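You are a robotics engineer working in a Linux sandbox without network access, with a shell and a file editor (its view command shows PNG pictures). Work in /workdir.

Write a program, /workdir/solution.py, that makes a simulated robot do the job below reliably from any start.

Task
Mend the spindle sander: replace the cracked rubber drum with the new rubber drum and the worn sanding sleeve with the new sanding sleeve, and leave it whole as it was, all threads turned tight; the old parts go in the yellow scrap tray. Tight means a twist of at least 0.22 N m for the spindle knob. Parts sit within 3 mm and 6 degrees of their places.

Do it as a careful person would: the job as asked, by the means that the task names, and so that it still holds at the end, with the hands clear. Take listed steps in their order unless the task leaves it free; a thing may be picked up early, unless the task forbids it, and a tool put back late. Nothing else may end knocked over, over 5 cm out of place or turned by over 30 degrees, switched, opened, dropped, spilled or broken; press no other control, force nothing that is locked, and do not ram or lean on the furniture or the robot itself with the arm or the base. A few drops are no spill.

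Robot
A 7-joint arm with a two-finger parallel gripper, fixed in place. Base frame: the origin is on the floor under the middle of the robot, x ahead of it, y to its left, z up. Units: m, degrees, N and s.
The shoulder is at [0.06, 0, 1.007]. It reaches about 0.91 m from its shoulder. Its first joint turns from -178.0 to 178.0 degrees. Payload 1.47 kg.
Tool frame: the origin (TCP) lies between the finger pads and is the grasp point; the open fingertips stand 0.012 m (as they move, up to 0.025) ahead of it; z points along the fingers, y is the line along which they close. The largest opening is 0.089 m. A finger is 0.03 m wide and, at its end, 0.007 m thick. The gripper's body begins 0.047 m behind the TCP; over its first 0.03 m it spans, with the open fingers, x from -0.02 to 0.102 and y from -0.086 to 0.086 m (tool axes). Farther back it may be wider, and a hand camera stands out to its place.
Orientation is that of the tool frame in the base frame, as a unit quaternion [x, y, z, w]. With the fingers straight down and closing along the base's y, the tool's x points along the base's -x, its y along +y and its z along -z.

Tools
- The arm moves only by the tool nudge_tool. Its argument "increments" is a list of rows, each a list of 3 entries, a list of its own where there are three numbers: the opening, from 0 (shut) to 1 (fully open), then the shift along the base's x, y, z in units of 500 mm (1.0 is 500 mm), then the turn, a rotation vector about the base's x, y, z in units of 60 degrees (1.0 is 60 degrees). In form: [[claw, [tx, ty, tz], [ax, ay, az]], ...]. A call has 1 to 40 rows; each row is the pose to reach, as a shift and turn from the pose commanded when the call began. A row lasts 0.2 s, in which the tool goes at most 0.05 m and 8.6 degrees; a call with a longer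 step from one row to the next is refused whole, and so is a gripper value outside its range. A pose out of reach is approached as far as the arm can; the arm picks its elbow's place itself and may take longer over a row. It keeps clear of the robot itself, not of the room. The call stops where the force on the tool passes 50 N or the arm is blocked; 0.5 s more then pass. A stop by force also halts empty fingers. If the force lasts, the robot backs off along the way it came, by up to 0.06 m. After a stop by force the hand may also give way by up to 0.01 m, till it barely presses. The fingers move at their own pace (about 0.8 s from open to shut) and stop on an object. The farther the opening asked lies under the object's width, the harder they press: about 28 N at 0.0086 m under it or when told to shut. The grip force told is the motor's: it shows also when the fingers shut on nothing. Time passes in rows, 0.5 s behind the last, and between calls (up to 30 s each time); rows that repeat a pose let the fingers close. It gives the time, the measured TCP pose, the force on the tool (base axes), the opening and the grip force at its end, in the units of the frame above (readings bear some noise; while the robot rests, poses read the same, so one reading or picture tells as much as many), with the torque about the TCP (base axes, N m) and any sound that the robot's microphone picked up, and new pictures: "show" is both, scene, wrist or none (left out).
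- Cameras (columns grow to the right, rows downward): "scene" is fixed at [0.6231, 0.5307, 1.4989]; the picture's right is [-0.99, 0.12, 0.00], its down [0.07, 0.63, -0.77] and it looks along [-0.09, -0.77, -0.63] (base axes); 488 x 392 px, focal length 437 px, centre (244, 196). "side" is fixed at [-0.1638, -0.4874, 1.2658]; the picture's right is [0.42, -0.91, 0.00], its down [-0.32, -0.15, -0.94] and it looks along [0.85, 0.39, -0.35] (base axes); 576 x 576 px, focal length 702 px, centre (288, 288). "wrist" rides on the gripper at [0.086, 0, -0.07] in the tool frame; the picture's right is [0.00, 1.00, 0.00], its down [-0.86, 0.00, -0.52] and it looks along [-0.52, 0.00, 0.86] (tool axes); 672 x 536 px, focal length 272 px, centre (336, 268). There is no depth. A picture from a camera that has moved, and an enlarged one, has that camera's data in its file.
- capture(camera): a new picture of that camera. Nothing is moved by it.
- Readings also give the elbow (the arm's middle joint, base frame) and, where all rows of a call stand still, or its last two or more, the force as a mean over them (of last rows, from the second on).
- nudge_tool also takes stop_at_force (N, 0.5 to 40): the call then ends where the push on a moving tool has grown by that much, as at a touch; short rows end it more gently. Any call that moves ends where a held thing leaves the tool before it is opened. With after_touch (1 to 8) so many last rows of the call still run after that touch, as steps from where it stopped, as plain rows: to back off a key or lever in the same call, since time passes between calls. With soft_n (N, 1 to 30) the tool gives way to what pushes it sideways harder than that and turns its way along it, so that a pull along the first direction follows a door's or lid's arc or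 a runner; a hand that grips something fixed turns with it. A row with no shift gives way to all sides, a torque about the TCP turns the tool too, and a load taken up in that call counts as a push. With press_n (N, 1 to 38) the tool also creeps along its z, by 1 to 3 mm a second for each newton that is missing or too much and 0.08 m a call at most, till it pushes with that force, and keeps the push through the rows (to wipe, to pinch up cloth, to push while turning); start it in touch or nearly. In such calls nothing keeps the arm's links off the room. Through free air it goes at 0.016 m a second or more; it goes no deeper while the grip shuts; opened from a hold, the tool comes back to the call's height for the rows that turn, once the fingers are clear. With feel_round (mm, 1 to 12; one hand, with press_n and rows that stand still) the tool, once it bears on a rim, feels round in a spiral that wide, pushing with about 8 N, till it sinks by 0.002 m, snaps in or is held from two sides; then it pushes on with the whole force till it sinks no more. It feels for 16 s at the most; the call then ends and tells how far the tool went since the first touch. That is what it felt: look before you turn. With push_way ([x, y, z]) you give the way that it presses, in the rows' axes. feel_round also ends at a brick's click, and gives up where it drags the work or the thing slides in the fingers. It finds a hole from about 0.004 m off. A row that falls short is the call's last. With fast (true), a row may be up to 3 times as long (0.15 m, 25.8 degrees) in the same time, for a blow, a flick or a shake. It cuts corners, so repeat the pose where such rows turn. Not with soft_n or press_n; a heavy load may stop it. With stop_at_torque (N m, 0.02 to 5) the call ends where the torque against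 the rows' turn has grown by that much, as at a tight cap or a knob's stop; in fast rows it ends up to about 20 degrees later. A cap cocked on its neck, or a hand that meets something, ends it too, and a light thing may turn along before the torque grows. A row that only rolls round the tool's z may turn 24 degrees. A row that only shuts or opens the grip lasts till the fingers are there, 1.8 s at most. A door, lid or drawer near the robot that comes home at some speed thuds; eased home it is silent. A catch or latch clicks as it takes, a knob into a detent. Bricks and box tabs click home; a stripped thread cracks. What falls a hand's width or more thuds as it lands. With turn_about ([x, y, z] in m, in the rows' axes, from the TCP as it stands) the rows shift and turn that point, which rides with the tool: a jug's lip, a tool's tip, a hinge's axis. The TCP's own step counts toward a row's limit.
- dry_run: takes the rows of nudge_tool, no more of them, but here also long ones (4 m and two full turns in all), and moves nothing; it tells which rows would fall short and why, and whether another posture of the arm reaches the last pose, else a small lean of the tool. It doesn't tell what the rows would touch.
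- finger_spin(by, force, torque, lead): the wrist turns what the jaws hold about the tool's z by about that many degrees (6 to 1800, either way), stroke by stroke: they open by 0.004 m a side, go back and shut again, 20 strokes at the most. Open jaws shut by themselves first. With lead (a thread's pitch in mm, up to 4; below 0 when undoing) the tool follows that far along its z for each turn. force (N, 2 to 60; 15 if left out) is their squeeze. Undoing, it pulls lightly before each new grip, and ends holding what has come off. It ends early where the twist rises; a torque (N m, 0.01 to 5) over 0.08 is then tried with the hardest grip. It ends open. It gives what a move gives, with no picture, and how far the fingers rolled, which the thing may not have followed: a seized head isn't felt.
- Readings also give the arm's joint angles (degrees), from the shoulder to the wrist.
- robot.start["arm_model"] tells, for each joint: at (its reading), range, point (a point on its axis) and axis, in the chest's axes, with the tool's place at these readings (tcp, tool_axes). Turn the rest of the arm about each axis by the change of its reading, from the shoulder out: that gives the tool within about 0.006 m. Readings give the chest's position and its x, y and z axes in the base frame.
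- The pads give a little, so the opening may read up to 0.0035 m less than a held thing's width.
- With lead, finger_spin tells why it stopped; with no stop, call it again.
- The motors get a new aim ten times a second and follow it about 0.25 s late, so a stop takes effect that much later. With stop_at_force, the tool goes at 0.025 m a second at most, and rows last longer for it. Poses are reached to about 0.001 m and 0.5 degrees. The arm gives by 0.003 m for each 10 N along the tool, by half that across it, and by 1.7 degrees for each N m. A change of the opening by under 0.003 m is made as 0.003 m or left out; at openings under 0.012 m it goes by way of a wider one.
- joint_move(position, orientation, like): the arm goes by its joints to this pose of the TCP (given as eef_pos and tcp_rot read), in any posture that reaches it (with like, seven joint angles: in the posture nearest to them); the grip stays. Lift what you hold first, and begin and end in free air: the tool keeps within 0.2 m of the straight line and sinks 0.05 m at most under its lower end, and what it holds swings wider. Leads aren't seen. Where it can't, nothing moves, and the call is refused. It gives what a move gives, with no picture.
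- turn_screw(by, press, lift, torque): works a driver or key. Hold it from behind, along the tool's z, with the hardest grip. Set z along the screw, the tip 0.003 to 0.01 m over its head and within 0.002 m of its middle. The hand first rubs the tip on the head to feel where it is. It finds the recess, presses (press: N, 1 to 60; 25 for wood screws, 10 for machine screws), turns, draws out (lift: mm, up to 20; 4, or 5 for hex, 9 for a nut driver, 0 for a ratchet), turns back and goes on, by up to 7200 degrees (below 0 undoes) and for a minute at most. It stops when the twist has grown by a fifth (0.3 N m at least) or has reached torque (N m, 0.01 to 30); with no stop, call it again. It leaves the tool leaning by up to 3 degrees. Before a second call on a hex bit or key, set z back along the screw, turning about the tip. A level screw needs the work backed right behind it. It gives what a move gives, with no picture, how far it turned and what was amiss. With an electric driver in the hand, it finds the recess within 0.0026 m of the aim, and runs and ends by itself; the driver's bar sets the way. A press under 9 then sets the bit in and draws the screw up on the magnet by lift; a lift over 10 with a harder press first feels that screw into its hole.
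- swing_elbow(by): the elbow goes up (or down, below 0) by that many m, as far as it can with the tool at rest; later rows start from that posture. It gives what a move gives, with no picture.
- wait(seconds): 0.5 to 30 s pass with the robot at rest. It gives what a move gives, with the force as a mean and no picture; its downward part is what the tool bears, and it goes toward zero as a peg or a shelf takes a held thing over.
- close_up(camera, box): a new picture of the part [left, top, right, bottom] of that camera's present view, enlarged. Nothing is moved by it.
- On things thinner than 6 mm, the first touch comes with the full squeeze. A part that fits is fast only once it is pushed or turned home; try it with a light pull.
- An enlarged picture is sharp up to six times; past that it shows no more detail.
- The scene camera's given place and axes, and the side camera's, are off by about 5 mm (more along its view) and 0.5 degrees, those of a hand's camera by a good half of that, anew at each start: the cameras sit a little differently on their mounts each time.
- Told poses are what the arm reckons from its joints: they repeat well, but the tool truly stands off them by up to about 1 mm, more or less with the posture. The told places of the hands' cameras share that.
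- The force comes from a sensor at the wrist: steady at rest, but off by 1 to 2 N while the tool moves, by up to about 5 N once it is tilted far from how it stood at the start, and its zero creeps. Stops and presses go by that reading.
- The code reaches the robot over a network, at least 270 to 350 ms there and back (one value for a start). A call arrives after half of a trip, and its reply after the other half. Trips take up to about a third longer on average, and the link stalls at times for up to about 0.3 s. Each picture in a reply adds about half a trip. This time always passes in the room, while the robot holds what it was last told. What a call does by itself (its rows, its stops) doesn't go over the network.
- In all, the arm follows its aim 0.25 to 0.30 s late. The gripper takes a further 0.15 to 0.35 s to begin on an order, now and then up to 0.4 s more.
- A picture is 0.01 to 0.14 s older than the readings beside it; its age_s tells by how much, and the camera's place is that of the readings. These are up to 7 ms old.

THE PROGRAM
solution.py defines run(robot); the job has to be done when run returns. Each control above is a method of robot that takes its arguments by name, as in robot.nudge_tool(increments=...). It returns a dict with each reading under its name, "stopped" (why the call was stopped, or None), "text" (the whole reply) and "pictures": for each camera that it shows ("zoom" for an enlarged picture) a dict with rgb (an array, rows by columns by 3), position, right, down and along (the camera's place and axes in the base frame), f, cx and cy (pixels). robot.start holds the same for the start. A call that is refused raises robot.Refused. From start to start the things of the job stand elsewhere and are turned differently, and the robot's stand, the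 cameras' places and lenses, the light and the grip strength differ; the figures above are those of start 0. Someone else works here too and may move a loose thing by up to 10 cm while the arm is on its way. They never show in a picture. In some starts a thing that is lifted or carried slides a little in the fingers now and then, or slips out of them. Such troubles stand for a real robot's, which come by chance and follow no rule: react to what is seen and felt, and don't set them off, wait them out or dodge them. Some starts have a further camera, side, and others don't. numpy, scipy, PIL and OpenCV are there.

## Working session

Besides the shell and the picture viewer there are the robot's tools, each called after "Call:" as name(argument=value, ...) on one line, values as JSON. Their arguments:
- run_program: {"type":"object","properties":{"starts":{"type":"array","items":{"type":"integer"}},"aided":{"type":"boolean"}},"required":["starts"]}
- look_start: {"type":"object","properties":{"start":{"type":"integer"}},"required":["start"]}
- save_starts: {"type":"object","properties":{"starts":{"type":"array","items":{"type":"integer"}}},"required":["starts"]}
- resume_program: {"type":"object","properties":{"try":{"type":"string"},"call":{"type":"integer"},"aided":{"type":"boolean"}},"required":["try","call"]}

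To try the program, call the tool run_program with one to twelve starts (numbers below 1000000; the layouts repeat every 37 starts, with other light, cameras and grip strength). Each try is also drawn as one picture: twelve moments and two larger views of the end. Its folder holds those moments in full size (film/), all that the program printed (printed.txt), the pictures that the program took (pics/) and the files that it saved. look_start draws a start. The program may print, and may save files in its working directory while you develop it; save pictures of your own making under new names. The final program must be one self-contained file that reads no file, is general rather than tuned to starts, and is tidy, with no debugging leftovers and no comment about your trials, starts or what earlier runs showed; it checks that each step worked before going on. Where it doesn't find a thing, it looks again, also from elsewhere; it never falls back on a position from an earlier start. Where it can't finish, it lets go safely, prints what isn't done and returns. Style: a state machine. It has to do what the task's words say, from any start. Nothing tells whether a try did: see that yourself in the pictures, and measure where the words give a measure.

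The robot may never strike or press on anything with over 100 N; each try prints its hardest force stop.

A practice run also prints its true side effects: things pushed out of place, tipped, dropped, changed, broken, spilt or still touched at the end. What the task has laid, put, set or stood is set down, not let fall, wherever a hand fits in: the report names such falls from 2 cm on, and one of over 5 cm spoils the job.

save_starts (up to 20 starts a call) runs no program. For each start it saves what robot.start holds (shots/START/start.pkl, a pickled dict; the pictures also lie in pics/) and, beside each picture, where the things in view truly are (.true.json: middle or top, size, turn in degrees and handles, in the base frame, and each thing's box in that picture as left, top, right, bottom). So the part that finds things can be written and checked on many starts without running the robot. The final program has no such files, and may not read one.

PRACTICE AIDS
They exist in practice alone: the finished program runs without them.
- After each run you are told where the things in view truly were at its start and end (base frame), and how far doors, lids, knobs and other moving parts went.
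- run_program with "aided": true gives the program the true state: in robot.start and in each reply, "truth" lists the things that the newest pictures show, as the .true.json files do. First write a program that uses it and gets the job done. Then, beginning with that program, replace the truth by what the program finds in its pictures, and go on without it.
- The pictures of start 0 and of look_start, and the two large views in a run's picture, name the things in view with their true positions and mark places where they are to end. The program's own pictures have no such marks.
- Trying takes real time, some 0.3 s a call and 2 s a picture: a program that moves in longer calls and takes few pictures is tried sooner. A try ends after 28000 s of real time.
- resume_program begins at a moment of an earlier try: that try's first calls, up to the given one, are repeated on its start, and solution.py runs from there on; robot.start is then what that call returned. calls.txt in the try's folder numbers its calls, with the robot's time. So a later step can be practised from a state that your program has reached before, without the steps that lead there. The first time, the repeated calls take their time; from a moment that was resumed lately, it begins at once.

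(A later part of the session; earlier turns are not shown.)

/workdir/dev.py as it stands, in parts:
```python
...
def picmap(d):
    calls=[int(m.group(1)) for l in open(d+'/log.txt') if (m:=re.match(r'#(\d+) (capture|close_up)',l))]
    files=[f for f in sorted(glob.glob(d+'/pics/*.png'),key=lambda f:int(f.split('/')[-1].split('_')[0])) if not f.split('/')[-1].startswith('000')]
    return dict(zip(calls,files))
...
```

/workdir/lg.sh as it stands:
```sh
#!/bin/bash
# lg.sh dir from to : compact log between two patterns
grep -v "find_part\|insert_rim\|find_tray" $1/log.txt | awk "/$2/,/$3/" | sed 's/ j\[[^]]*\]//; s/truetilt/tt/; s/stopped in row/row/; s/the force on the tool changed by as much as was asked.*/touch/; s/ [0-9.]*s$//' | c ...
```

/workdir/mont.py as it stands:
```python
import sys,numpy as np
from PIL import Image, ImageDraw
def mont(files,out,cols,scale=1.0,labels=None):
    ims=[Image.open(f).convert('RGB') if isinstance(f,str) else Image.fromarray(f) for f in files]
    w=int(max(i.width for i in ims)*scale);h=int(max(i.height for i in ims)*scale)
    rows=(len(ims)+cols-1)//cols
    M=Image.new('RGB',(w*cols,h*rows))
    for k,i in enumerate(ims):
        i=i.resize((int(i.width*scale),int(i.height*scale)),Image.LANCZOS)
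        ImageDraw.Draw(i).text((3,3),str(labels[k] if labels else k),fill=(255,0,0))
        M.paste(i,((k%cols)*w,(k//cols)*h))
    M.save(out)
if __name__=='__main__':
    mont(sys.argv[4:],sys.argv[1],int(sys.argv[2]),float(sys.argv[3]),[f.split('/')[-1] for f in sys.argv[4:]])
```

Call:
run_program(starts=[104,105,106,107,108,109,110,111], aided=true)

```text
start 104: the program ran to its end; ended at 859 s after 306 calls; force stops 0; side effects: none; picture: runs/022_start104/film.png
truly, at the start (base frame, m): new rubber drum middle [0.367, -0.462, 0.77], turned -155.0 degrees; new sanding sleeve middle [0.35, -0.543, 0.77], turned 149.0 degrees; top flange middle [0.52, -0.364, 0.892], turned -135.0 degrees; spindle spacer middle [0.52, -0.364, 0.906], turned -135.0 degrees; spindle knob middle [0.52, -0.364, 0.925], turned -135.0 degrees; worn sanding sleeve middle [0.52, -0.364, 0.857], turned -135.0 degrees; yellow scrap tray top [0.689, -0.16, 0.744], turned -134.0 degrees
truly, at the end (base frame, m): new rubber drum middle [0.52, -0.364, 0.857], turned -136.0 degrees; new sanding sleeve middle [0.52, -0.364, 0.857], turned 174.0 degrees; top flange middle [0.52, -0.364, 0.892], turned -136.0 degrees; spindle spacer middle [0.52, -0.365, 0.906], turned -136.0 degrees; spindle knob middle [0.52, -0.364, 0.925], turned 162.0 degrees; cracked rubber drum middle [0.666, -0.127, 0.774], turned -147.0 degrees; worn sanding sleeve middle [0.714, -0.183, 0.774], turned -112.0 degrees; yellow scrap tray top [0.689, -0.16, 0.744], turned -134.0 degrees
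The spindle knob is set aside.
The spindle spacer is set aside.
The top flange is set aside.
The worn sanding sleeve is put in the scrap tray.
PLACE, cracked rubber drum: it slipped out of the fingers
The cracked rubber drum has slid in the fingers.
The cracked rubber drum is put in the scrap tray.
The new rubber drum is fitted on the spindle.
The new sanding sleeve is fitted on the spindle.
The top flange is fitted on the spindle.
The spindle spacer is fitted on the spindle.
The spindle knob is fitted on the spindle.

start 105: the program ran to its end; ended at 724 s after 299 calls; force stops 0; side effects: none; picture: runs/022_start105/film.png
truly, at the start (base frame, m): new rubber drum middle [0.397, -0.465, 0.77], turned 12.0 degrees; new sanding sleeve middle [0.423, -0.565, 0.77], turned 115.0 degrees; top flange middle [0.555, -0.4, 0.892], turned -135.0 degrees; spindle spacer middle [0.555, -0.4, 0.906], turned -135.0 degrees; spindle knob middle [0.555, -0.4, 0.925], turned -135.0 degrees; worn sanding sleeve middle [0.555, -0.4, 0.857], turned -135.0 degrees; yellow scrap tray top [0.625, -0.189, 0.744], turned -126.0 degrees
truly, at the end (base frame, m): new rubber drum middle [0.529, -0.582, 0.755], turned 43.0 degrees; new sanding sleeve middle [0.423, -0.565, 0.77], turned 115.0 degrees; top flange middle [0.546, -0.481, 0.829], turned -152.0 degrees; spindle spacer middle [0.473, -0.408, 0.832], turned -141.0 degrees; spindle knob middle [0.564, -0.317, 0.835], turned -104.0 degrees; cracked rubber drum middle [0.599, -0.167, 0.774], turned -99.0 degrees; worn sanding sleeve middle [0.652, -0.209, 0.774], turned -116.0 degrees; yellow scrap tray top [0.625, -0.189, 0.744], turned -126.0 degrees
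The spindle knob is set aside.
The spindle spacer is set aside.
PLACE, top flange: it slipped out of the fingers
The top flange is set aside.
The worn sanding sleeve is put in the scrap tray.
The cracked rubber drum is put in the scrap tray.
PLACE, new rubber drum: it slipped out of the fingers
PICK, new rubber drum: the fingers met something
PICK, new rubber drum: the fingers met something
PICK, new rubber drum: the fingers met something
PICK, new rubber drum: the fingers met something
PICK, new rubber drum: the fingers met something
PICK, new rubber drum: the fingers met something
PICK, new rubber drum: the fingers met something
PICK, new rubber drum: there is no room to grip it
PICK, new rubber drum: there is no room to grip it
PICK, new rubber drum: there is no room to grip it
PICK, new rubber drum: there is no room to grip it
PICK, new rubber drum: there is no room to grip it
Not done: the new rubber drum is not fitted on the spindle.
Not done: the new sanding sleeve is not fitted on the spindle.
Not done: the top flange is not fitted on the spindle.
Not done: the spindle spacer is not fitted on the spindle.
Not done: the spindle knob is not fitted on the spindle.

start 106: the program ran to its end; ended at 978 s after 376 calls; force stops 0; side effects: none; picture: runs/022_start106/film.png
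truly, at the start (base frame, m): new rubber drum middle [0.496, -0.166, 0.77], turned 49.0 degrees; new sanding sleeve middle [0.633, -0.541, 0.77], turned 65.0 degrees; top flange middle [0.626, -0.258, 0.892], turned -135.0 degrees; spindle spacer middle [0.626, -0.258, 0.906], turned -135.0 degrees; spindle knob middle [0.626, -0.258, 0.925], turned -135.0 degrees; worn sanding sleeve middle [0.626, -0.258, 0.857], turned -135.0 degrees; yellow scrap tray top [0.651, -0.084, 0.744], turned -97.0 degrees
truly, at the end (base frame, m): new rubber drum middle [0.626, -0.259, 0.857], turned 43.0 degrees; new sanding sleeve middle [0.626, -0.258, 0.857], turned 144.0 degrees; top flange middle [0.626, -0.258, 0.892], turned -133.0 degrees; spindle spacer middle [0.625, -0.258, 0.906], turned -133.0 degrees; spindle knob middle [0.626, -0.258, 0.925], turned 117.0 degrees; cracked rubber drum middle [0.616, -0.078, 0.774], turned -117.0 degrees; worn sanding sleeve middle [0.684, -0.089, 0.774], turned -119.0 degrees; yellow scrap tray top [0.651, -0.084, 0.744], turned -97.0 degrees; scrap tray middle [0.651, -0.084, 0.755], turned -97.0 degrees
The spindle knob is set aside.
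PLACE, spindle spacer: it slipped out of the fingers
The spindle spacer is set aside.
The top flange is set aside.
The worn sanding sleeve is put in the scrap tray.
The cracked rubber drum is put in the scrap tray.
The new rubber drum is fitted on the spindle.
The new sanding sleeve is fitted on the spindle.
The top flange is fitted on the spindle.
PLACE, spindle spacer: it slipped out of the fingers
PLACE, spindle spacer: it slipped out of the fingers
The spindle spacer is fitted on the spindle.
The spindle knob has slid in the fingers.
The spindle knob is fitted on the spindle.

start 107: the program ran to its end; ended at 2608 s after 931 calls; force stops 0; side effects: none; picture: runs/022_start107/film.png
truly, at the start (base frame, m): new rubber drum middle [0.331, -0.286, 0.77], turned -174.0 degrees; new sanding sleeve middle [0.335, -0.424, 0.77], turned -169.0 degrees; top flange middle [0.52, -0.294, 0.892], turned -135.0 degrees; spindle spacer middle [0.52, -0.294, 0.906], turned -135.0 degrees; spindle knob middle [0.52, -0.294, 0.925], turned -135.0 degrees; worn sanding sleeve middle [0.52, -0.294, 0.857], turned -135.0 degrees; yellow scrap tray top [0.645, -0.142, 0.744], turned -126.0 degrees
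truly, at the end (base frame, m): new rubber drum middle [0.331, -0.286, 0.77], turned -174.0 degrees; new sanding sleeve middle [0.335, -0.424, 0.77], turned -169.0 degrees; top flange middle [0.52, -0.294, 0.892], turned -135.0 degrees; spindle spacer middle [0.52, -0.294, 0.906], turned -135.0 degrees; spindle knob middle [0.559, -0.369, 0.759], turned 45.0 degrees; worn sanding sleeve middle [0.52, -0.294, 0.857], turned -135.0 degrees; yellow scrap tray top [0.645, -0.142, 0.744], turned -126.0 degrees
PLACE, spindle knob: it slipped out of the fingers
SEARCH, spindle knob: it is not to be seen
SEARCH, spindle knob: it is not to be seen
SEARCH, spindle knob: it is not to be seen
SEARCH, spindle knob: it is not to be seen
SEARCH, spindle knob: it is not to be seen
SEARCH, spindle knob: it is not to be seen
SEARCH, spindle knob: it is not to be seen
SEARCH, spindle knob: it is not to be seen
SEARCH, spindle knob: it is not to be seen
SEARCH, spindle knob: it is not to be seen
SEARCH, spindle knob: it is not to be seen
SEARCH, spindle knob: it is not to be seen
Not done: the spindle knob is not set aside.
Not done: the spindle spacer is not set aside.
Not done: the top flange is not set aside.
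Not done: the worn sanding sleeve is not put in the scrap tray.
Not done: the cracked rubber drum is not put in the scrap tray.
Not done: the new rubber drum is not fitted on the spindle.
Not done: the new sanding sleeve is not fitted on the spindle.
Not done: the top flange is not fitted on the spindle.
Not done: the spindle spacer is not fitted on the spindle.
Not done: the spindle knob is not fitted on the spindle.

start 108: the program ran to its end; ended at 2196 s after 815 calls; force stops 0; side effects: none; picture: runs/022_start108/film.png
truly, at the start (base frame, m): new rubber drum middle [0.188, 0.476, 0.77], turned 112.0 degrees; new sanding sleeve middle [0.428, 0.453, 0.77], turned -32.0 degrees; top flange middle [0.223, 0.59, 0.892], turned -45.0 degrees; spindle spacer middle [0.223, 0.59, 0.906], turned -45.0 degrees; spindle knob middle [0.223, 0.59, 0.925], turned -45.0 degrees; worn sanding sleeve middle [0.223, 0.59, 0.857], turned -45.0 degrees; yellow scrap tray top [0.03, 0.779, 0.744], turned -39.0 degrees
truly, at the end (base frame, m): new rubber drum middle [0.188, 0.476, 0.77], turned 112.0 degrees; new sanding sleeve middle [0.428, 0.453, 0.77], turned -32.0 degrees; top flange middle [0.223, 0.59, 0.892], turned -45.0 degrees; spindle spacer middle [0.223, 0.59, 0.906], turned -45.0 degrees; spindle knob middle [0.245, 0.466, 0.759], turned 34.0 degrees; worn sanding sleeve middle [0.223, 0.59, 0.857], turned -45.0 degrees; yellow scrap tray top [0.03, 0.779, 0.744], turned -39.0 degrees
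PLACE, spindle knob: it slipped out of the fingers
PICK, spindle knob: it is not between the fingers
PLACE, spindle knob: it slipped out of the fingers
PICK, spindle knob: it is not where it was thought to be
SEARCH, spindle knob: it is not to be seen
SEARCH, spindle knob: it is not to be seen
SEARCH, spindle knob: it is not to be seen
SEARCH, spindle knob: it is not to be seen
SEARCH, spindle knob: it is not to be seen
SEARCH, spindle knob: it is not to be seen
SEARCH, spindle knob: it is not to be seen
SEARCH, spindle knob: it is not to be seen
SEARCH, spindle knob: it is not to be seen
Not done: the spindle knob is not set aside.
Not done: the spindle spacer is not set aside.
Not done: the top flange is not set aside.
Not done: the worn sanding sleeve is not put in the scrap tray.
Not done: the cracked rubber drum is not put in the scrap tray.
Not done: the new rubber drum is not fitted on the spindle.
Not done: the new sanding sleeve is not fitted on the spindle.
Not done: the top flange is not fitted on the spindle.
Not done: the spindle spacer is not fitted on the spindle.
Not done: the spindle knob is not fitted on the spindle.

start 109: the program ran to its end; ended at 1183 s after 479 calls; force stops 0; side effects: none; picture: runs/022_start109/film.png
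truly, at the start (base frame, m): new rubber drum middle [0.616, 0.01, 0.77], turned -24.0 degrees; new sanding sleeve middle [0.705, -0.055, 0.77], turned -41.0 degrees; top flange middle [0.675, 0.16, 0.892], turned -90.0 degrees; spindle spacer middle [0.675, 0.16, 0.906], turned -90.0 degrees; spindle knob middle [0.675, 0.16, 0.925], turned -90.0 degrees; worn sanding sleeve middle [0.675, 0.16, 0.857], turned -90.0 degrees; yellow scrap tray top [0.649, 0.421, 0.744], turned -64.0 degrees
truly, at the end (base frame, m): new rubber drum middle [0.675, 0.161, 0.857], turned 61.0 degrees; new sanding sleeve middle [0.675, 0.161, 0.857], turned 117.0 degrees; top flange middle [0.675, 0.16, 0.892], turned -93.0 degrees; spindle spacer middle [0.675, 0.16, 0.906], turned -92.0 degrees; spindle knob middle [0.675, 0.16, 0.925], turned -147.0 degrees; cracked rubber drum middle [0.643, 0.442, 0.774], turned 21.0 degrees; worn sanding sleeve middle [0.618, 0.407, 0.774], turned -65.0 degrees; yellow scrap tray top [0.65, 0.421, 0.744], turned -64.0 degrees
The spindle knob has slid in the fingers.
The spindle knob is set aside.
The spindle spacer is set aside.
The top flange is set aside.
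PLACE, worn sanding sleeve: it slipped out of the fingers
The worn sanding sleeve has slid in the fingers.
The worn sanding sleeve has slid in the fingers.
The worn sanding sleeve is put in the scrap tray.
The cracked rubber drum has slid in the fingers.
The cracked rubber drum has slid in the fingers.
The cracked rubber drum has slid in the fingers.
The cracked rubber drum has slid in the fingers.
The cracked rubber drum is put in the scrap tray.
LIFT, new rubber drum: it slipped out of the fingers
The new rubber drum is fitted on the spindle.
PLACE, new sanding sleeve: it slipped out of the fingers
The new sanding sleeve has slid in the fingers.
The new sanding sleeve has slid in the fingers.
The new sanding sleeve is fitted on the spindle.
The top flange is fitted on the spindle.
The spindle spacer is fitted on the spindle.
The spindle knob is fitted on the spindle.

start 110: the program ran to its end; ended at 1009 s after 404 calls; force stops 0; side effects: none; picture: runs/022_start110/film.png
truly, at the start (base frame, m): new rubber drum middle [0.319, -0.446, 0.77], turned 39.0 degrees; new sanding sleeve middle [0.41, -0.538, 0.77], turned 135.0 degrees; top flange middle [0.52, -0.435, 0.892], turned -135.0 degrees; spindle spacer middle [0.52, -0.435, 0.906], turned -135.0 degrees; spindle knob middle [0.52, -0.435, 0.925], turned -135.0 degrees; worn sanding sleeve middle [0.52, -0.435, 0.857], turned -135.0 degrees; yellow scrap tray top [0.683, -0.274, 0.744], turned -133.0 degrees
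truly, at the end (base frame, m): new rubber drum middle [0.52, -0.435, 0.857], turned -3.0 degrees; new sanding sleeve middle [0.52, -0.435, 0.857], turned 148.0 degrees; top flange middle [0.52, -0.435, 0.892], turned -135.0 degrees; spindle spacer middle [0.52, -0.435, 0.906], turned -137.0 degrees; spindle knob middle [0.52, -0.435, 0.925], turned -144.0 degrees; cracked rubber drum middle [0.697, -0.259, 0.774], turned -174.0 degrees; worn sanding sleeve middle [0.657, -0.251, 0.774], turned -114.0 degrees; yellow scrap tray top [0.683, -0.274, 0.744], turned -133.0 degrees
PLACE, spindle knob: it slipped out of the fingers
The spindle knob is set aside.
PLACE, spindle spacer: it slipped out of the fingers
The spindle spacer is set aside.
The top flange is set aside.
The worn sanding sleeve has slid in the fingers.
The worn sanding sleeve is put in the scrap tray.
The cracked rubber drum is put in the scrap tray.
PLACE, new rubber drum: it slipped out of the fingers
The new rubber drum is fitted on the spindle.
The new sanding sleeve is fitted on the spindle.
The top flange is fitted on the spindle.
The spindle spacer is fitted on the spindle.
The spindle knob is fitted on the spindle.

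start 111: the program ran to its end; ended at 761 s after 364 calls; force stops 0; side effects: none; picture: runs/022_start111/film.png
truly, at the start (base frame, m): new rubber drum middle [0.431, -0.288, 0.77], turned -67.0 degrees; new sanding sleeve middle [0.488, -0.411, 0.77], turned -141.0 degrees; top flange middle [0.59, -0.223, 0.892], turned -135.0 degrees; spindle spacer middle [0.59, -0.223, 0.906], turned -135.0 degrees; spindle knob middle [0.59, -0.223, 0.925], turned -135.0 degrees; worn sanding sleeve middle [0.59, -0.223, 0.857], turned -135.0 degrees; yellow scrap tray top [0.708, -0.027, 0.744], turned -129.0 degrees
truly, at the end (base frame, m): new rubber drum middle [0.59, -0.223, 0.857], turned -47.0 degrees; new sanding sleeve middle [0.59, -0.223, 0.857], turned -121.0 degrees; top flange middle [0.591, -0.223, 0.892], turned -131.0 degrees; spindle spacer middle [0.591, -0.223, 0.906], turned -134.0 degrees; spindle knob middle [0.553, -0.228, 0.835], turned -158.0 degrees; cracked rubber drum middle [0.681, -0.004, 0.774], turned -112.0 degrees; worn sanding sleeve middle [0.735, -0.047, 0.774], turned -116.0 degrees; yellow scrap tray top [0.708, -0.027, 0.744], turned -129.0 degrees
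The spindle knob is set aside.
The spindle spacer is set aside.
LIFT, top flange: it slipped out of the fingers
The top flange is set aside.
The worn sanding sleeve is put in the scrap tray.
The cracked rubber drum is put in the scrap tray.
The new rubber drum is fitted on the spindle.
The new sanding sleeve is fitted on the spindle.
The top flange is fitted on the spindle.
The spindle spacer is fitted on the spindle.
PLACE, spindle knob: it slipped out of the fingers
PICK, spindle knob: the fingers met something
PLACE, spindle knob: there is no clear way for the hand
PLACE, spindle knob: there is no clear way for the hand
PLACE, spindle knob: there is no clear way for the hand
PLACE, spindle knob: there is no clear way for the hand
PLACE, spindle knob: there is no clear way for the hand
PLACE, spindle knob: there is no clear way for the hand
PLACE, spindle knob: there is no clear way for the hand
PLACE, spindle knob: there is no clear way for the hand
PLACE, spindle knob: there is no clear way for the hand
PLACE, spindle knob: there is no clear way for the hand
PLACE, spindle knob: there is no clear way for the hand
Not done: the spindle knob is not fitted on the spindle.
GIVE_UP, spindle knob: there is no clear way for the hand
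```

```bash
cd /workdir; for s in 107 108; do grep -n "SIGHT.*knob" runs/022_start$s/log.txt | sed -n '1,5p' | cut -c1-260; grep "measure_resting spindle knob" runs/022_start$s/log.txt | sed 's/.* s\([0-9.]*\) /\1 &/' | sort -rn | awk '{$1="";print}' | head -0; grep "measure_resting spindle knob" runs/022_start$s/log.txt | awk '{print $6,$0}' | sort -r | head -4 | cut -c1-220; done; echo; ./lg.sh runs/022_start105 "INJECT drop new rubber" "PRINT PICK" 230 | grep -v "dry_run\|close_up\|capture" | tail -22
```

```text
94:   SIGHT v52 spindle knob [(0.17, [0.273, -0.21, 0.752], 0), (0.16, [0.306, -0.184, 0.752], 0), (0.16, [0.335, -0.154, 0.752], 0), (0.16, [0.593, -0.353, 0.836], 0)] true ([0.559, -0.369, 0.759], 90) 0.6s
115:   SIGHT v59 spindle knob [(0.17, [0.264, -0.226, 0.752], 0), (0.17, [0.585, -0.361, 0.836], 0)] true ([0.559, -0.369, 0.759], 90) 0.6s
128:   SIGHT v64 spindle knob [(0.18, [0.367, -0.116, 0.752], 0), (0.17, [0.597, -0.342, 0.836], 0), (0.16, [0.322, -0.133, 0.752], 0)] true ([0.559, -0.369, 0.759], 90) 0.7s
145:   SIGHT v70 spindle knob [(0.18, [0.257, -0.224, 0.752], 0), (0.17, [0.278, -0.195, 0.752], 0), (0.17, [0.59, -0.351, 0.836], 0), (0.16, [0.27, -0.169, 0.752], 0)] true ([0.559, -0.369, 0.759], 90) 0.5s
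165:   SIGHT v77 spindle knob [(0.17, [0.635, -0.355, 0.836], 0)] true ([0.559, -0.369, 0.759], 90) 0.5s
s0.23    M725 v[550] measure_resting spindle knob s0.23 c1.00 at[0.4272 0.023  0.7551] d[-8.6 14.3  0. ] tilt39.0 dt63.6 spin-129 err[-131.8  392.    -3.9] truetilt 90 2.0s
s0.23    M536 v[413] measure_resting spindle knob s0.23 c1.00 at[ 0.5792 -0.3941  0.7551] d[-12.4   9.4   0. ] tilt39.0 dt35.4 spin42 err[ 20.2 -25.1  -3.9] truetilt 90 2.1s
s0.23    M519 v[402] measure_resting spindle knob s0.23 c1.00 at[0.4265 0.0231 0.7551] d[-7.9 12.5  0. ] tilt39.0 dt63.9 spin-128 err[-132.5  392.1   -3.9] truetilt 90 2.1s
s0.23    M340 v[268] measure_resting spindle knob s0.23 c1.00 at[ 0.5792 -0.3944  0.7551] d[-11.8   8.7   0. ] tilt39.0 dt36.4 spin43 err[ 20.2 -25.4  -3.9] truetilt 90 1.7s
91:   SIGHT v48 spindle knob [(0.49, [0.206, 0.533, 0.835], 0), (0.21, [0.045, 0.435, 0.751], 0)] true ([0.209, 0.533, 0.835], 180) 0.5s
140:   SIGHT v78 spindle knob [(0.45, [0.237, 0.536, 0.835], 0), (0.2, [0.149, 0.332, 0.751], 0), (0.18, [0.089, 0.398, 0.751], 0), (0.15, [0.118, 0.362, 0.751], 0)] true ([0.24, 0.537, 0.835], 180) 0.6s
193:   SIGHT v110 spindle knob [(0.21, [0.239, 0.47, 0.751], 0), (0.2, [0.213, 0.461, 0.835], 0), (0.19, [0.215, 0.266, 0.751], 0)] true ([0.245, 0.466, 0.759], 90) 0.5s
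209:   SIGHT v116 spindle knob [(0.16, [0.153, 0.293, 0.751], 0), (0.16, [0.154, 0.329, 0.751], 0), (0.16, [0.138, 0.348, 0.751], 0), (0.15, [0.24, 0.468, 0.751], 0)] true ([0.245, 0.466, 0.759], 90) 0.6s
229:   SIGHT v123 spindle knob [(0.19, [0.242, 0.466, 0.751], 0), (0.18, [0.239, 0.212, 0.751], 0), (0.17, [0.203, 0.229, 0.751], 0)] true ([0.245, 0.466, 0.759], 90) 0.4s
s0.57    M38 v[79] measure_resting spindle knob s0.57 c1.00 at[0.2387 0.5363 0.8349] d[1.3 0.1 0. ] tilt180.0 dt0.0 spin17 err[-1.3 -0.7 -0.1] truetilt 180 0.2s
s0.46    M28 v[49] measure_resting spindle knob s0.46 c1.00 at[0.2075 0.5321 0.8349] d[ 1.6 -0.8  0. ] tilt180.0 dt0.0 spin18 err[-1.5 -0.9 -0.1] truetilt 180 0.2s
s0.45    M898 v[763] measure_resting spindle knob s0.45 c1.00 at[0.2319 0.7054 0.8384] d[6.4 2.4 0. ] tilt39.0 dt8.4 spin48 err[-13.1 239.4  79.4] truetilt 90 2.0s
s0.45    M674 v[593] measure_resting spindle knob s0.45 c0.94 at[0.2317 0.7065 0.8384] d[6.5 3.  0. ] tilt39.0 dt8.4 spin-9 err[-13.3 240.5  79.4] truetilt 90 1.8s

PRINT PLACE, new rubber drum: it slipped out of the fingers
== RECOVER new rubber drum t=482.0 next call 180
#180 483.6 nudge_ 1  p[0.3981, -0.4648, 1.0022] h51 l0.5 F[-0.5, 0.1, -0.2] Tz0.0 op0.0485 g0.0  
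#181 484.6 nudge_ 1  p[0.3981, -0.4648, 1.0022] h51 l0.5 F[-0.6, 0.1, -0.2] Tz0.0 op0.0485 g0.0  
== SEARCH new rubber drum t=484.6 next call 182
#182 485.7 nudge_ 1  p[0.398, -0.4642, 1.0233] h51 l0.5 F[-0.7, -0.4, -0.3] Tz0.0 op0.0485 g0.1  
#183 487.1 nudge_ 3  p[0.3661, -0.4889, 1.0239] h36 l0.2 F[-0.4, 0.0, -0.2] Tz0.0 op0.0485 g0.0  
   SIGHT v184 new rubber drum [(0.68, [0.53, -0.581, 0.755], 90), (0.34, [0.326, -0.305, 0.755], 90), (0.33, [0.307, -0.324, 0.755], 90), (0.24, [0.56, -0.521, 0.839], 90)] true ([0.529, -0.582, 0.755], 90)
   M66 v[185] measure_resting new rubber drum s0.12 c1.00 at[ 0.5283 -0.5775  0.7696] d[ 2.1 -2.8  0. ] tilt0.0 dt0.0 spin0 err[-0.7  4.5 14.6] tt 90
   M67 v[185] measure_resting new rubber drum s0.68 c1.00 at[ 0.5301 -0.5806  0.7555] d[-0.1  0.   0. ] tilt90.0 dt49.3 spin-49 err[1.1 1.4 0.5] tt 90
   M68 v[185] measure_resting new rubber drum s0.36 c0.95 at[ 0.5353 -0.5709  0.7675] d[8.  5.4 1.8] tilt62.1 dt43.2 spin-48 err[ 6.3 11.1 12.5] tt 90
   M69 v[185] measure_resting new rubber drum s0.30 c1.00 at[ 0.526  -0.5734  0.7685] d[ 0.4  0.1 -3.7] tilt30.6 dt24.9 spin-38 err[-3.   8.6 13.5] tt 90
== PICK new rubber drum t=487.1 next call 186
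   PLAN grip cost7.58 at[ 0.53  -0.581  0.755] tilt90 roll-77 lean28
#186 496.6 nudge_ 6  p[0.4867, -0.5363, 1.0239] h26 l28.0 F[0.5, 0.1, -1.1] Tz0.01 op0.0485 g0.1  
#187 499.4 nudge_ 6  p[0.5116, -0.5669, 0.8461] h26 l28.0 F[0.2, -0.2, -1.0] Tz0.04 op0.0485 g0.1  
   M70 v[189] measure_resting new rubber drum s0.52 c1.00 at[ 0.531  -0.5813  0.7555] d[ 1.  -0.7  0. ] tilt90.0 dt0.1 spin-49 err[2.  0.7 0.5] tt 90
   PLAN grip cost7.60 at[ 0.531 -0.581  0.755] tilt90 roll-77 lean28
#190 503.4 nudge_ 1  p[0.5116, -0.567, 0.8465] h26 l28.0 F[0.5, 0.2, -1.0] Tz0.0 op0.0773 g0.1  
#191 504.5 nudge_ 1  p[0.5122, -0.5682, 0.8455] h26 l27.9 F[0.7, 0.0, -1.6] Tz0.02 op0.0773 g0.0  
#192 508.5 nudge_ 15 {'stop_at_force': 6.0} p[0.5134, -0.5692, 0.7817] h25 l28.1 F[-0.4, 0.9, 0.1] Tz-0.03 op0.0777 g0.4 STOP row 15: touch
PRINT PICK, new rubber drum: the fingers met something
```

```bash
cd /workdir && ./lg.sh runs/022_start111 "INJECT drop spindle knob" "no clear way" 200 | grep -v "dry_run\|close_up\|capture\|SIGHT" | awk '!/ M[0-9]/ || / s0.[3-9]/' | head -48
```

```text
   INJECT drop spindle knob row 2
#279 648.8 nudge_ 6  p[0.5583, -0.2272, 0.9677] h-86 l0.2 F[0.2, 0.2, -0.6] Tz0.02 op0.0575 g0.1  ['heard: thud']
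PRINT PLACE, spindle knob: it slipped out of the fingers
== RECOVER spindle knob t=648.8 next call 280
#280 650.4 nudge_ 1  p[0.5581, -0.227, 0.9675] h-86 l0.2 F[0.2, 0.3, -0.9] Tz0.02 op0.0547 g0.1  
#281 651.5 nudge_ 1  p[0.5581, -0.227, 0.9674] h-86 l0.2 F[0.3, 0.1, -0.9] Tz0.02 op0.0547 g0.1  
== SEARCH spindle knob t=651.5 next call 282
#282 652.7 nudge_ 2  p[0.5572, -0.2274, 1.024] h-86 l0.2 F[0.1, 0.2, -1.1] Tz0.02 op0.0545 g0.1  
#283 654.4 nudge_ 4  p[0.5828, -0.2427, 1.0236] h-113 l0.1 F[-0.5, 0.5, -0.6] Tz0.02 op0.0547 g0.1  
#286 657.2 nudge_ 2  p[0.5745, -0.1909, 1.0234] h-114 l0.1 F[-0.1, 0.2, -0.8] Tz0.02 op0.0547 g0.2  
   M102 v[288] measure_resting spindle knob s0.57 c1.00 at[ 0.553  -0.2284  0.835 ] d[-0.  -0.2  0. ] tilt0.0 dt0.0 spin-7 err[ 0.  -1.4  0. ] tt 0
   M104 v[288] measure_resting spindle knob s0.33 c1.00 at[ 0.5521 -0.2247  0.8385] d[-0.8  4.1  0. ] tilt39.0 dt46.8 spin-67 err[-0.9  2.3  3.5] tt 0
== PICK spindle knob t=657.2 next call 289
   PLAN grip cost0.69 at[ 0.553 -0.228  0.835] tilt0 roll-17 lean0
#293 671.0 nudge_ 20  p[0.5562, -0.224, 1.024] h31 l0.1 F[0.1, 0.4, -0.8] Tz0.02 op0.0547 g0.0  
#294 672.4 nudge_ 3  p[0.5536, -0.2279, 1.0237] h53 l0.1 F[0.2, 0.3, -0.9] Tz0.03 op0.0547 g0.1  
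#295 673.7 nudge_ 2  p[0.5528, -0.2291, 0.9854] h52 l0.2 F[0.1, 0.2, -0.8] Tz0.02 op0.0547 g0.1  
   M105 v[297] measure_resting spindle knob s0.32 c0.93 at[ 0.553  -0.2283  0.835 ] d[-0.   0.2  0. ] tilt0.0 dt0.0 spin-7 err[ 0.  -1.3  0. ] tt 0
   PLAN grip cost0.60 at[ 0.553 -0.228  0.835] tilt0 roll-18 lean0
#301 679.1 nudge_ 8  p[0.553, -0.2283, 0.9855] h-7 l0.2 F[0.1, 0.2, -0.8] Tz0.02 op0.0547 g0.1  
#302 680.7 nudge_ 3  p[0.5528, -0.2282, 0.8853] h-7 l0.2 F[0.1, 0.3, -1.1] Tz0.02 op0.0547 g0.0  
#303 681.7 nudge_ 1  p[0.5528, -0.2283, 0.8855] h-7 l0.2 F[0.2, 0.2, -0.7] Tz0.02 op0.0547 g0.1  
#304 682.8 nudge_ 1  p[0.5528, -0.2284, 0.8854] h-7 l0.2 F[0.2, 0.3, -0.8] Tz0.02 op0.0547 g0.1  
#305 684.8 nudge_ 7 {'stop_at_force': 6.0} p[0.5529, -0.2287, 0.8672] h-7 l0.3 F[0.1, 0.2, -0.7] Tz0.02 op0.0547 g0.0 STOP row 6: touch
PRINT PICK, spindle knob: the fingers met something
== RECOVER spindle knob t=684.8 next call 306
#306 685.8 nudge_ 1  p[0.553, -0.2286, 0.8672] h-7 l0.2 F[0.1, 0.1, -0.9] Tz0.02 op0.0547 g0.1  
#307 687.1 nudge_ 2  p[0.5537, -0.2276, 0.8924] h-7 l0.4 F[-0.1, 0.2, -0.9] Tz0.01 op0.0547 g0.1  
== SEARCH spindle knob t=687.1 next call 308
#308 689.0 nudge_ 4  p[0.5528, -0.228, 1.0242] h-7 l0.4 F[0.0, 0.2, -0.8] Tz0.02 op0.0547 g0.2  
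#309 691.9 nudge_ 10  p[0.5978, -0.2061, 1.024] h67 l0.2 F[0.1, 0.3, -0.9] Tz0.01 op0.0547 g0.1  
#312 694.7 nudge_ 3  p[0.5363, -0.264, 1.0238] h65 l0.3 F[0.2, 0.3, -0.8] Tz0.01 op0.0545 g0.0  
   M110 v[314] measure_resting spindle knob s0.54 c1.00 at[ 0.5532 -0.2284  0.835 ] d[0.2 0.1 0. ] tilt0.0 dt0.0 spin-8 err[ 0.2 -1.4  0. ] tt 0
   M112 v[314] measure_resting spindle knob s0.30 c1.00 at[ 0.5505 -0.2318  0.8385] d[-2.8 -3.9  0. ] tilt39.0 dt31.4 spin53 err[-2.5 -4.8  3.5] tt 0
== PICK spindle knob t=694.7 next call 315
   PLAN grip cost2.51 at[ 0.553 -0.228  0.835] tilt0 roll-18 lean36
#320 707.8 nudge_ 15  p[0.546, -0.2269, 1.0242] h-8 l36.1 F[-0.3, -3.1, 0.2] Tz0.31 op0.0547 g0.1  
#321 709.5 nudge_ 4  p[0.5465, -0.2273, 0.8896] h-8 l36.1 F[0.0, -3.3, 0.2] Tz0.32 op0.0547 g0.0  
   M113 v[323] measure_resting spindle knob s0.56 c1.00 at[ 0.5535 -0.2284  0.835 ] d[ 0.2 -0.   0. ] tilt0.0 dt0.0 spin-8 err[ 0.5 -1.4  0. ] tt 0
   PLAN grip cost2.49 at[ 0.553 -0.228  0.835] tilt0 roll-17 lean36
#329 714.6 nudge_ 1  p[0.5463, -0.2268, 0.8892] h-8 l36.0 F[-0.2, -3.3, 0.3] Tz0.32 op0.0547 g0.1  
#330 715.6 nudge_ 1  p[0.5462, -0.2276, 0.8894] h-8 l36.0 F[0.0, -3.5, 0.3] Tz0.33 op0.0547 g0.1  
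#331 718.0 nudge_ 7 {'stop_at_force': 6.0} p[0.5467, -0.2272, 0.8562] h-8 l36.0 F[-0.8, -3.3, 0.8] Tz0.33 op0.0547 g0.1  
#332 719.0 nudge_ 1  p[0.5469, -0.2272, 0.8555] h-8 l36.0 F[-0.4, -3.2, 0.3] Tz0.31 op0.0547 g0.0  
#333 720.7 nudge_ 1  p[0.5466, -0.2278, 0.8555] h-8 l36.0 F[-0.2, -3.5, 0.5] Tz0.33 op0.038 g27.2  
   M114 v[334] measure_held spindle knob s0.55 c1.00 at[ 0.5534 -0.2293  0.8346] d[-0.2 -0.6 -0.3] tilt1.3 dt1.3 spin-8 err[ 0.4 -1.3 -0.4] tt 0 TRUEHELD[-6.4  0.2 20.7] held[-6.4 -0.  20.8] meas[-6.7
== LIFT spindle knob t=720.7 next call 335
#335 724.0 nudge_ 8 {'stop_at_force': 30.0} p[0.5463, -0.2274, 0.8922] h-8 l35.8 F[-0.3, -3.1, 0.2] Tz0.3 op0.038 g27.6  
```

```bash
cd /workdir && grep -n "PLAN grip\|STOP" runs/022_start105/log.txt | sed -n '/tilt90/,$p' | sed 's/ j\[[^]]*\]//; s/stopped in row/row/; s/the force on the tool changed by as much as was asked.*/touch/' | cut -c1-150 | uniq -f3 | head -24; python3 - <<'E'
from dev import *
d='runs/022_start105'; pm=picmap(d)
ims=[cv2.imread(pm[k]) for k in (184,188)]
im=np.hstack(ims); im=(255*(im/255.)**0.6).astype(np.uint8); cv2.imwrite('v/a.jpg',im)
E
```

```text
328:   PLAN grip cost7.58 at[ 0.53  -0.581  0.755] tilt90 roll-77 lean28 1.0s
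334:   PLAN grip cost7.60 at[ 0.531 -0.581  0.755] tilt90 roll-77 lean28 0.6s
337:#192 508.5 nudge_ 15 {'stop_at_force': 6.0} p[0.5134, -0.5692, 0.7817] h25 l28.1 F[-0.4, 0.9, 0.1] Tz-0.03 op0.0777 g0.4 STOP row 15: touch
353:   PLAN grip cost10.08 at[ 0.53  -0.581  0.755] tilt90 roll-77 lean28 0.6s
359:   PLAN grip cost10.09 at[ 0.531 -0.581  0.755] tilt90 roll-77 lean28 0.7s
363:#206 536.8 nudge_ 15 {'stop_at_force': 6.0} p[0.5137, -0.5696, 0.7822] h26 l28.0 F[-0.3, 0.5, 0.5] Tz0.01 op0.0777 g0.3 STOP row 15: touch
379:   PLAN grip cost12.56 at[ 0.53  -0.581  0.755] tilt90 roll-77 lean28 0.7s
385:   PLAN grip cost12.59 at[ 0.531 -0.581  0.755] tilt90 roll-77 lean28 0.7s
389:#220 566.2 nudge_ 15 {'stop_at_force': 6.0} p[0.5134, -0.569, 0.7819] h26 l28.2 F[-0.1, 0.2, 0.8] Tz0.03 op0.0777 g0.0 STOP row 15: touch
405:   PLAN grip cost15.08 at[ 0.53  -0.581  0.755] tilt90 roll-77 lean28 0.5s
411:   PLAN grip cost15.07 at[ 0.531 -0.581  0.755] tilt90 roll-77 lean28 0.6s
414:#233 592.1 nudge_ 15 {'stop_at_force': 6.0} p[0.5137, -0.5709, 0.7812] h26 l28.4 F[-0.4, 1.2, 0.0] Tz-0.03 op0.0777 g0.4 STOP row 15: touch
430:   PLAN grip cost17.58 at[ 0.531 -0.581  0.755] tilt90 roll-77 lean28 0.6s
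436:   PLAN grip cost17.58 at[ 0.531 -0.581  0.755] tilt90 roll-78 lean28 0.6s
440:#247 619.3 nudge_ 15 {'stop_at_force': 6.0} p[0.5129, -0.5698, 0.7824] h26 l28.3 F[0.0, 0.2, -0.1] Tz0.01 op0.0777 g0.3 STOP row 15: touch
456:   PLAN grip cost20.08 at[ 0.53  -0.58   0.755] tilt90 roll-78 lean28 0.5s
462:   PLAN grip cost20.09 at[ 0.531 -0.581  0.755] tilt90 roll-78 lean28 0.6s
465:#260 646.3 nudge_ 15 {'stop_at_force': 6.0} p[0.5124, -0.569, 0.7821] h26 l28.2 F[-0.2, 0.4, 0.2] Tz0.02 op0.0773 g0.2 STOP row 15: touch
481:   PLAN grip cost22.59 at[ 0.53  -0.58   0.755] tilt90 roll-78 lean28 0.6s
487:   PLAN grip cost22.58 at[ 0.531 -0.581  0.755] tilt90 roll-78 lean28 0.7s
490:#273 674.1 nudge_ 15 {'stop_at_force': 6.0} p[0.5135, -0.5712, 0.7804] h26 l28.2 F[-0.5, 0.5, -0.1] Tz-0.04 op0.0777 g0.3 STOP row 15: touch
506:   PLAN grip costinf Choice(cost=inf, pose=None, tool=None) 0.1s
```

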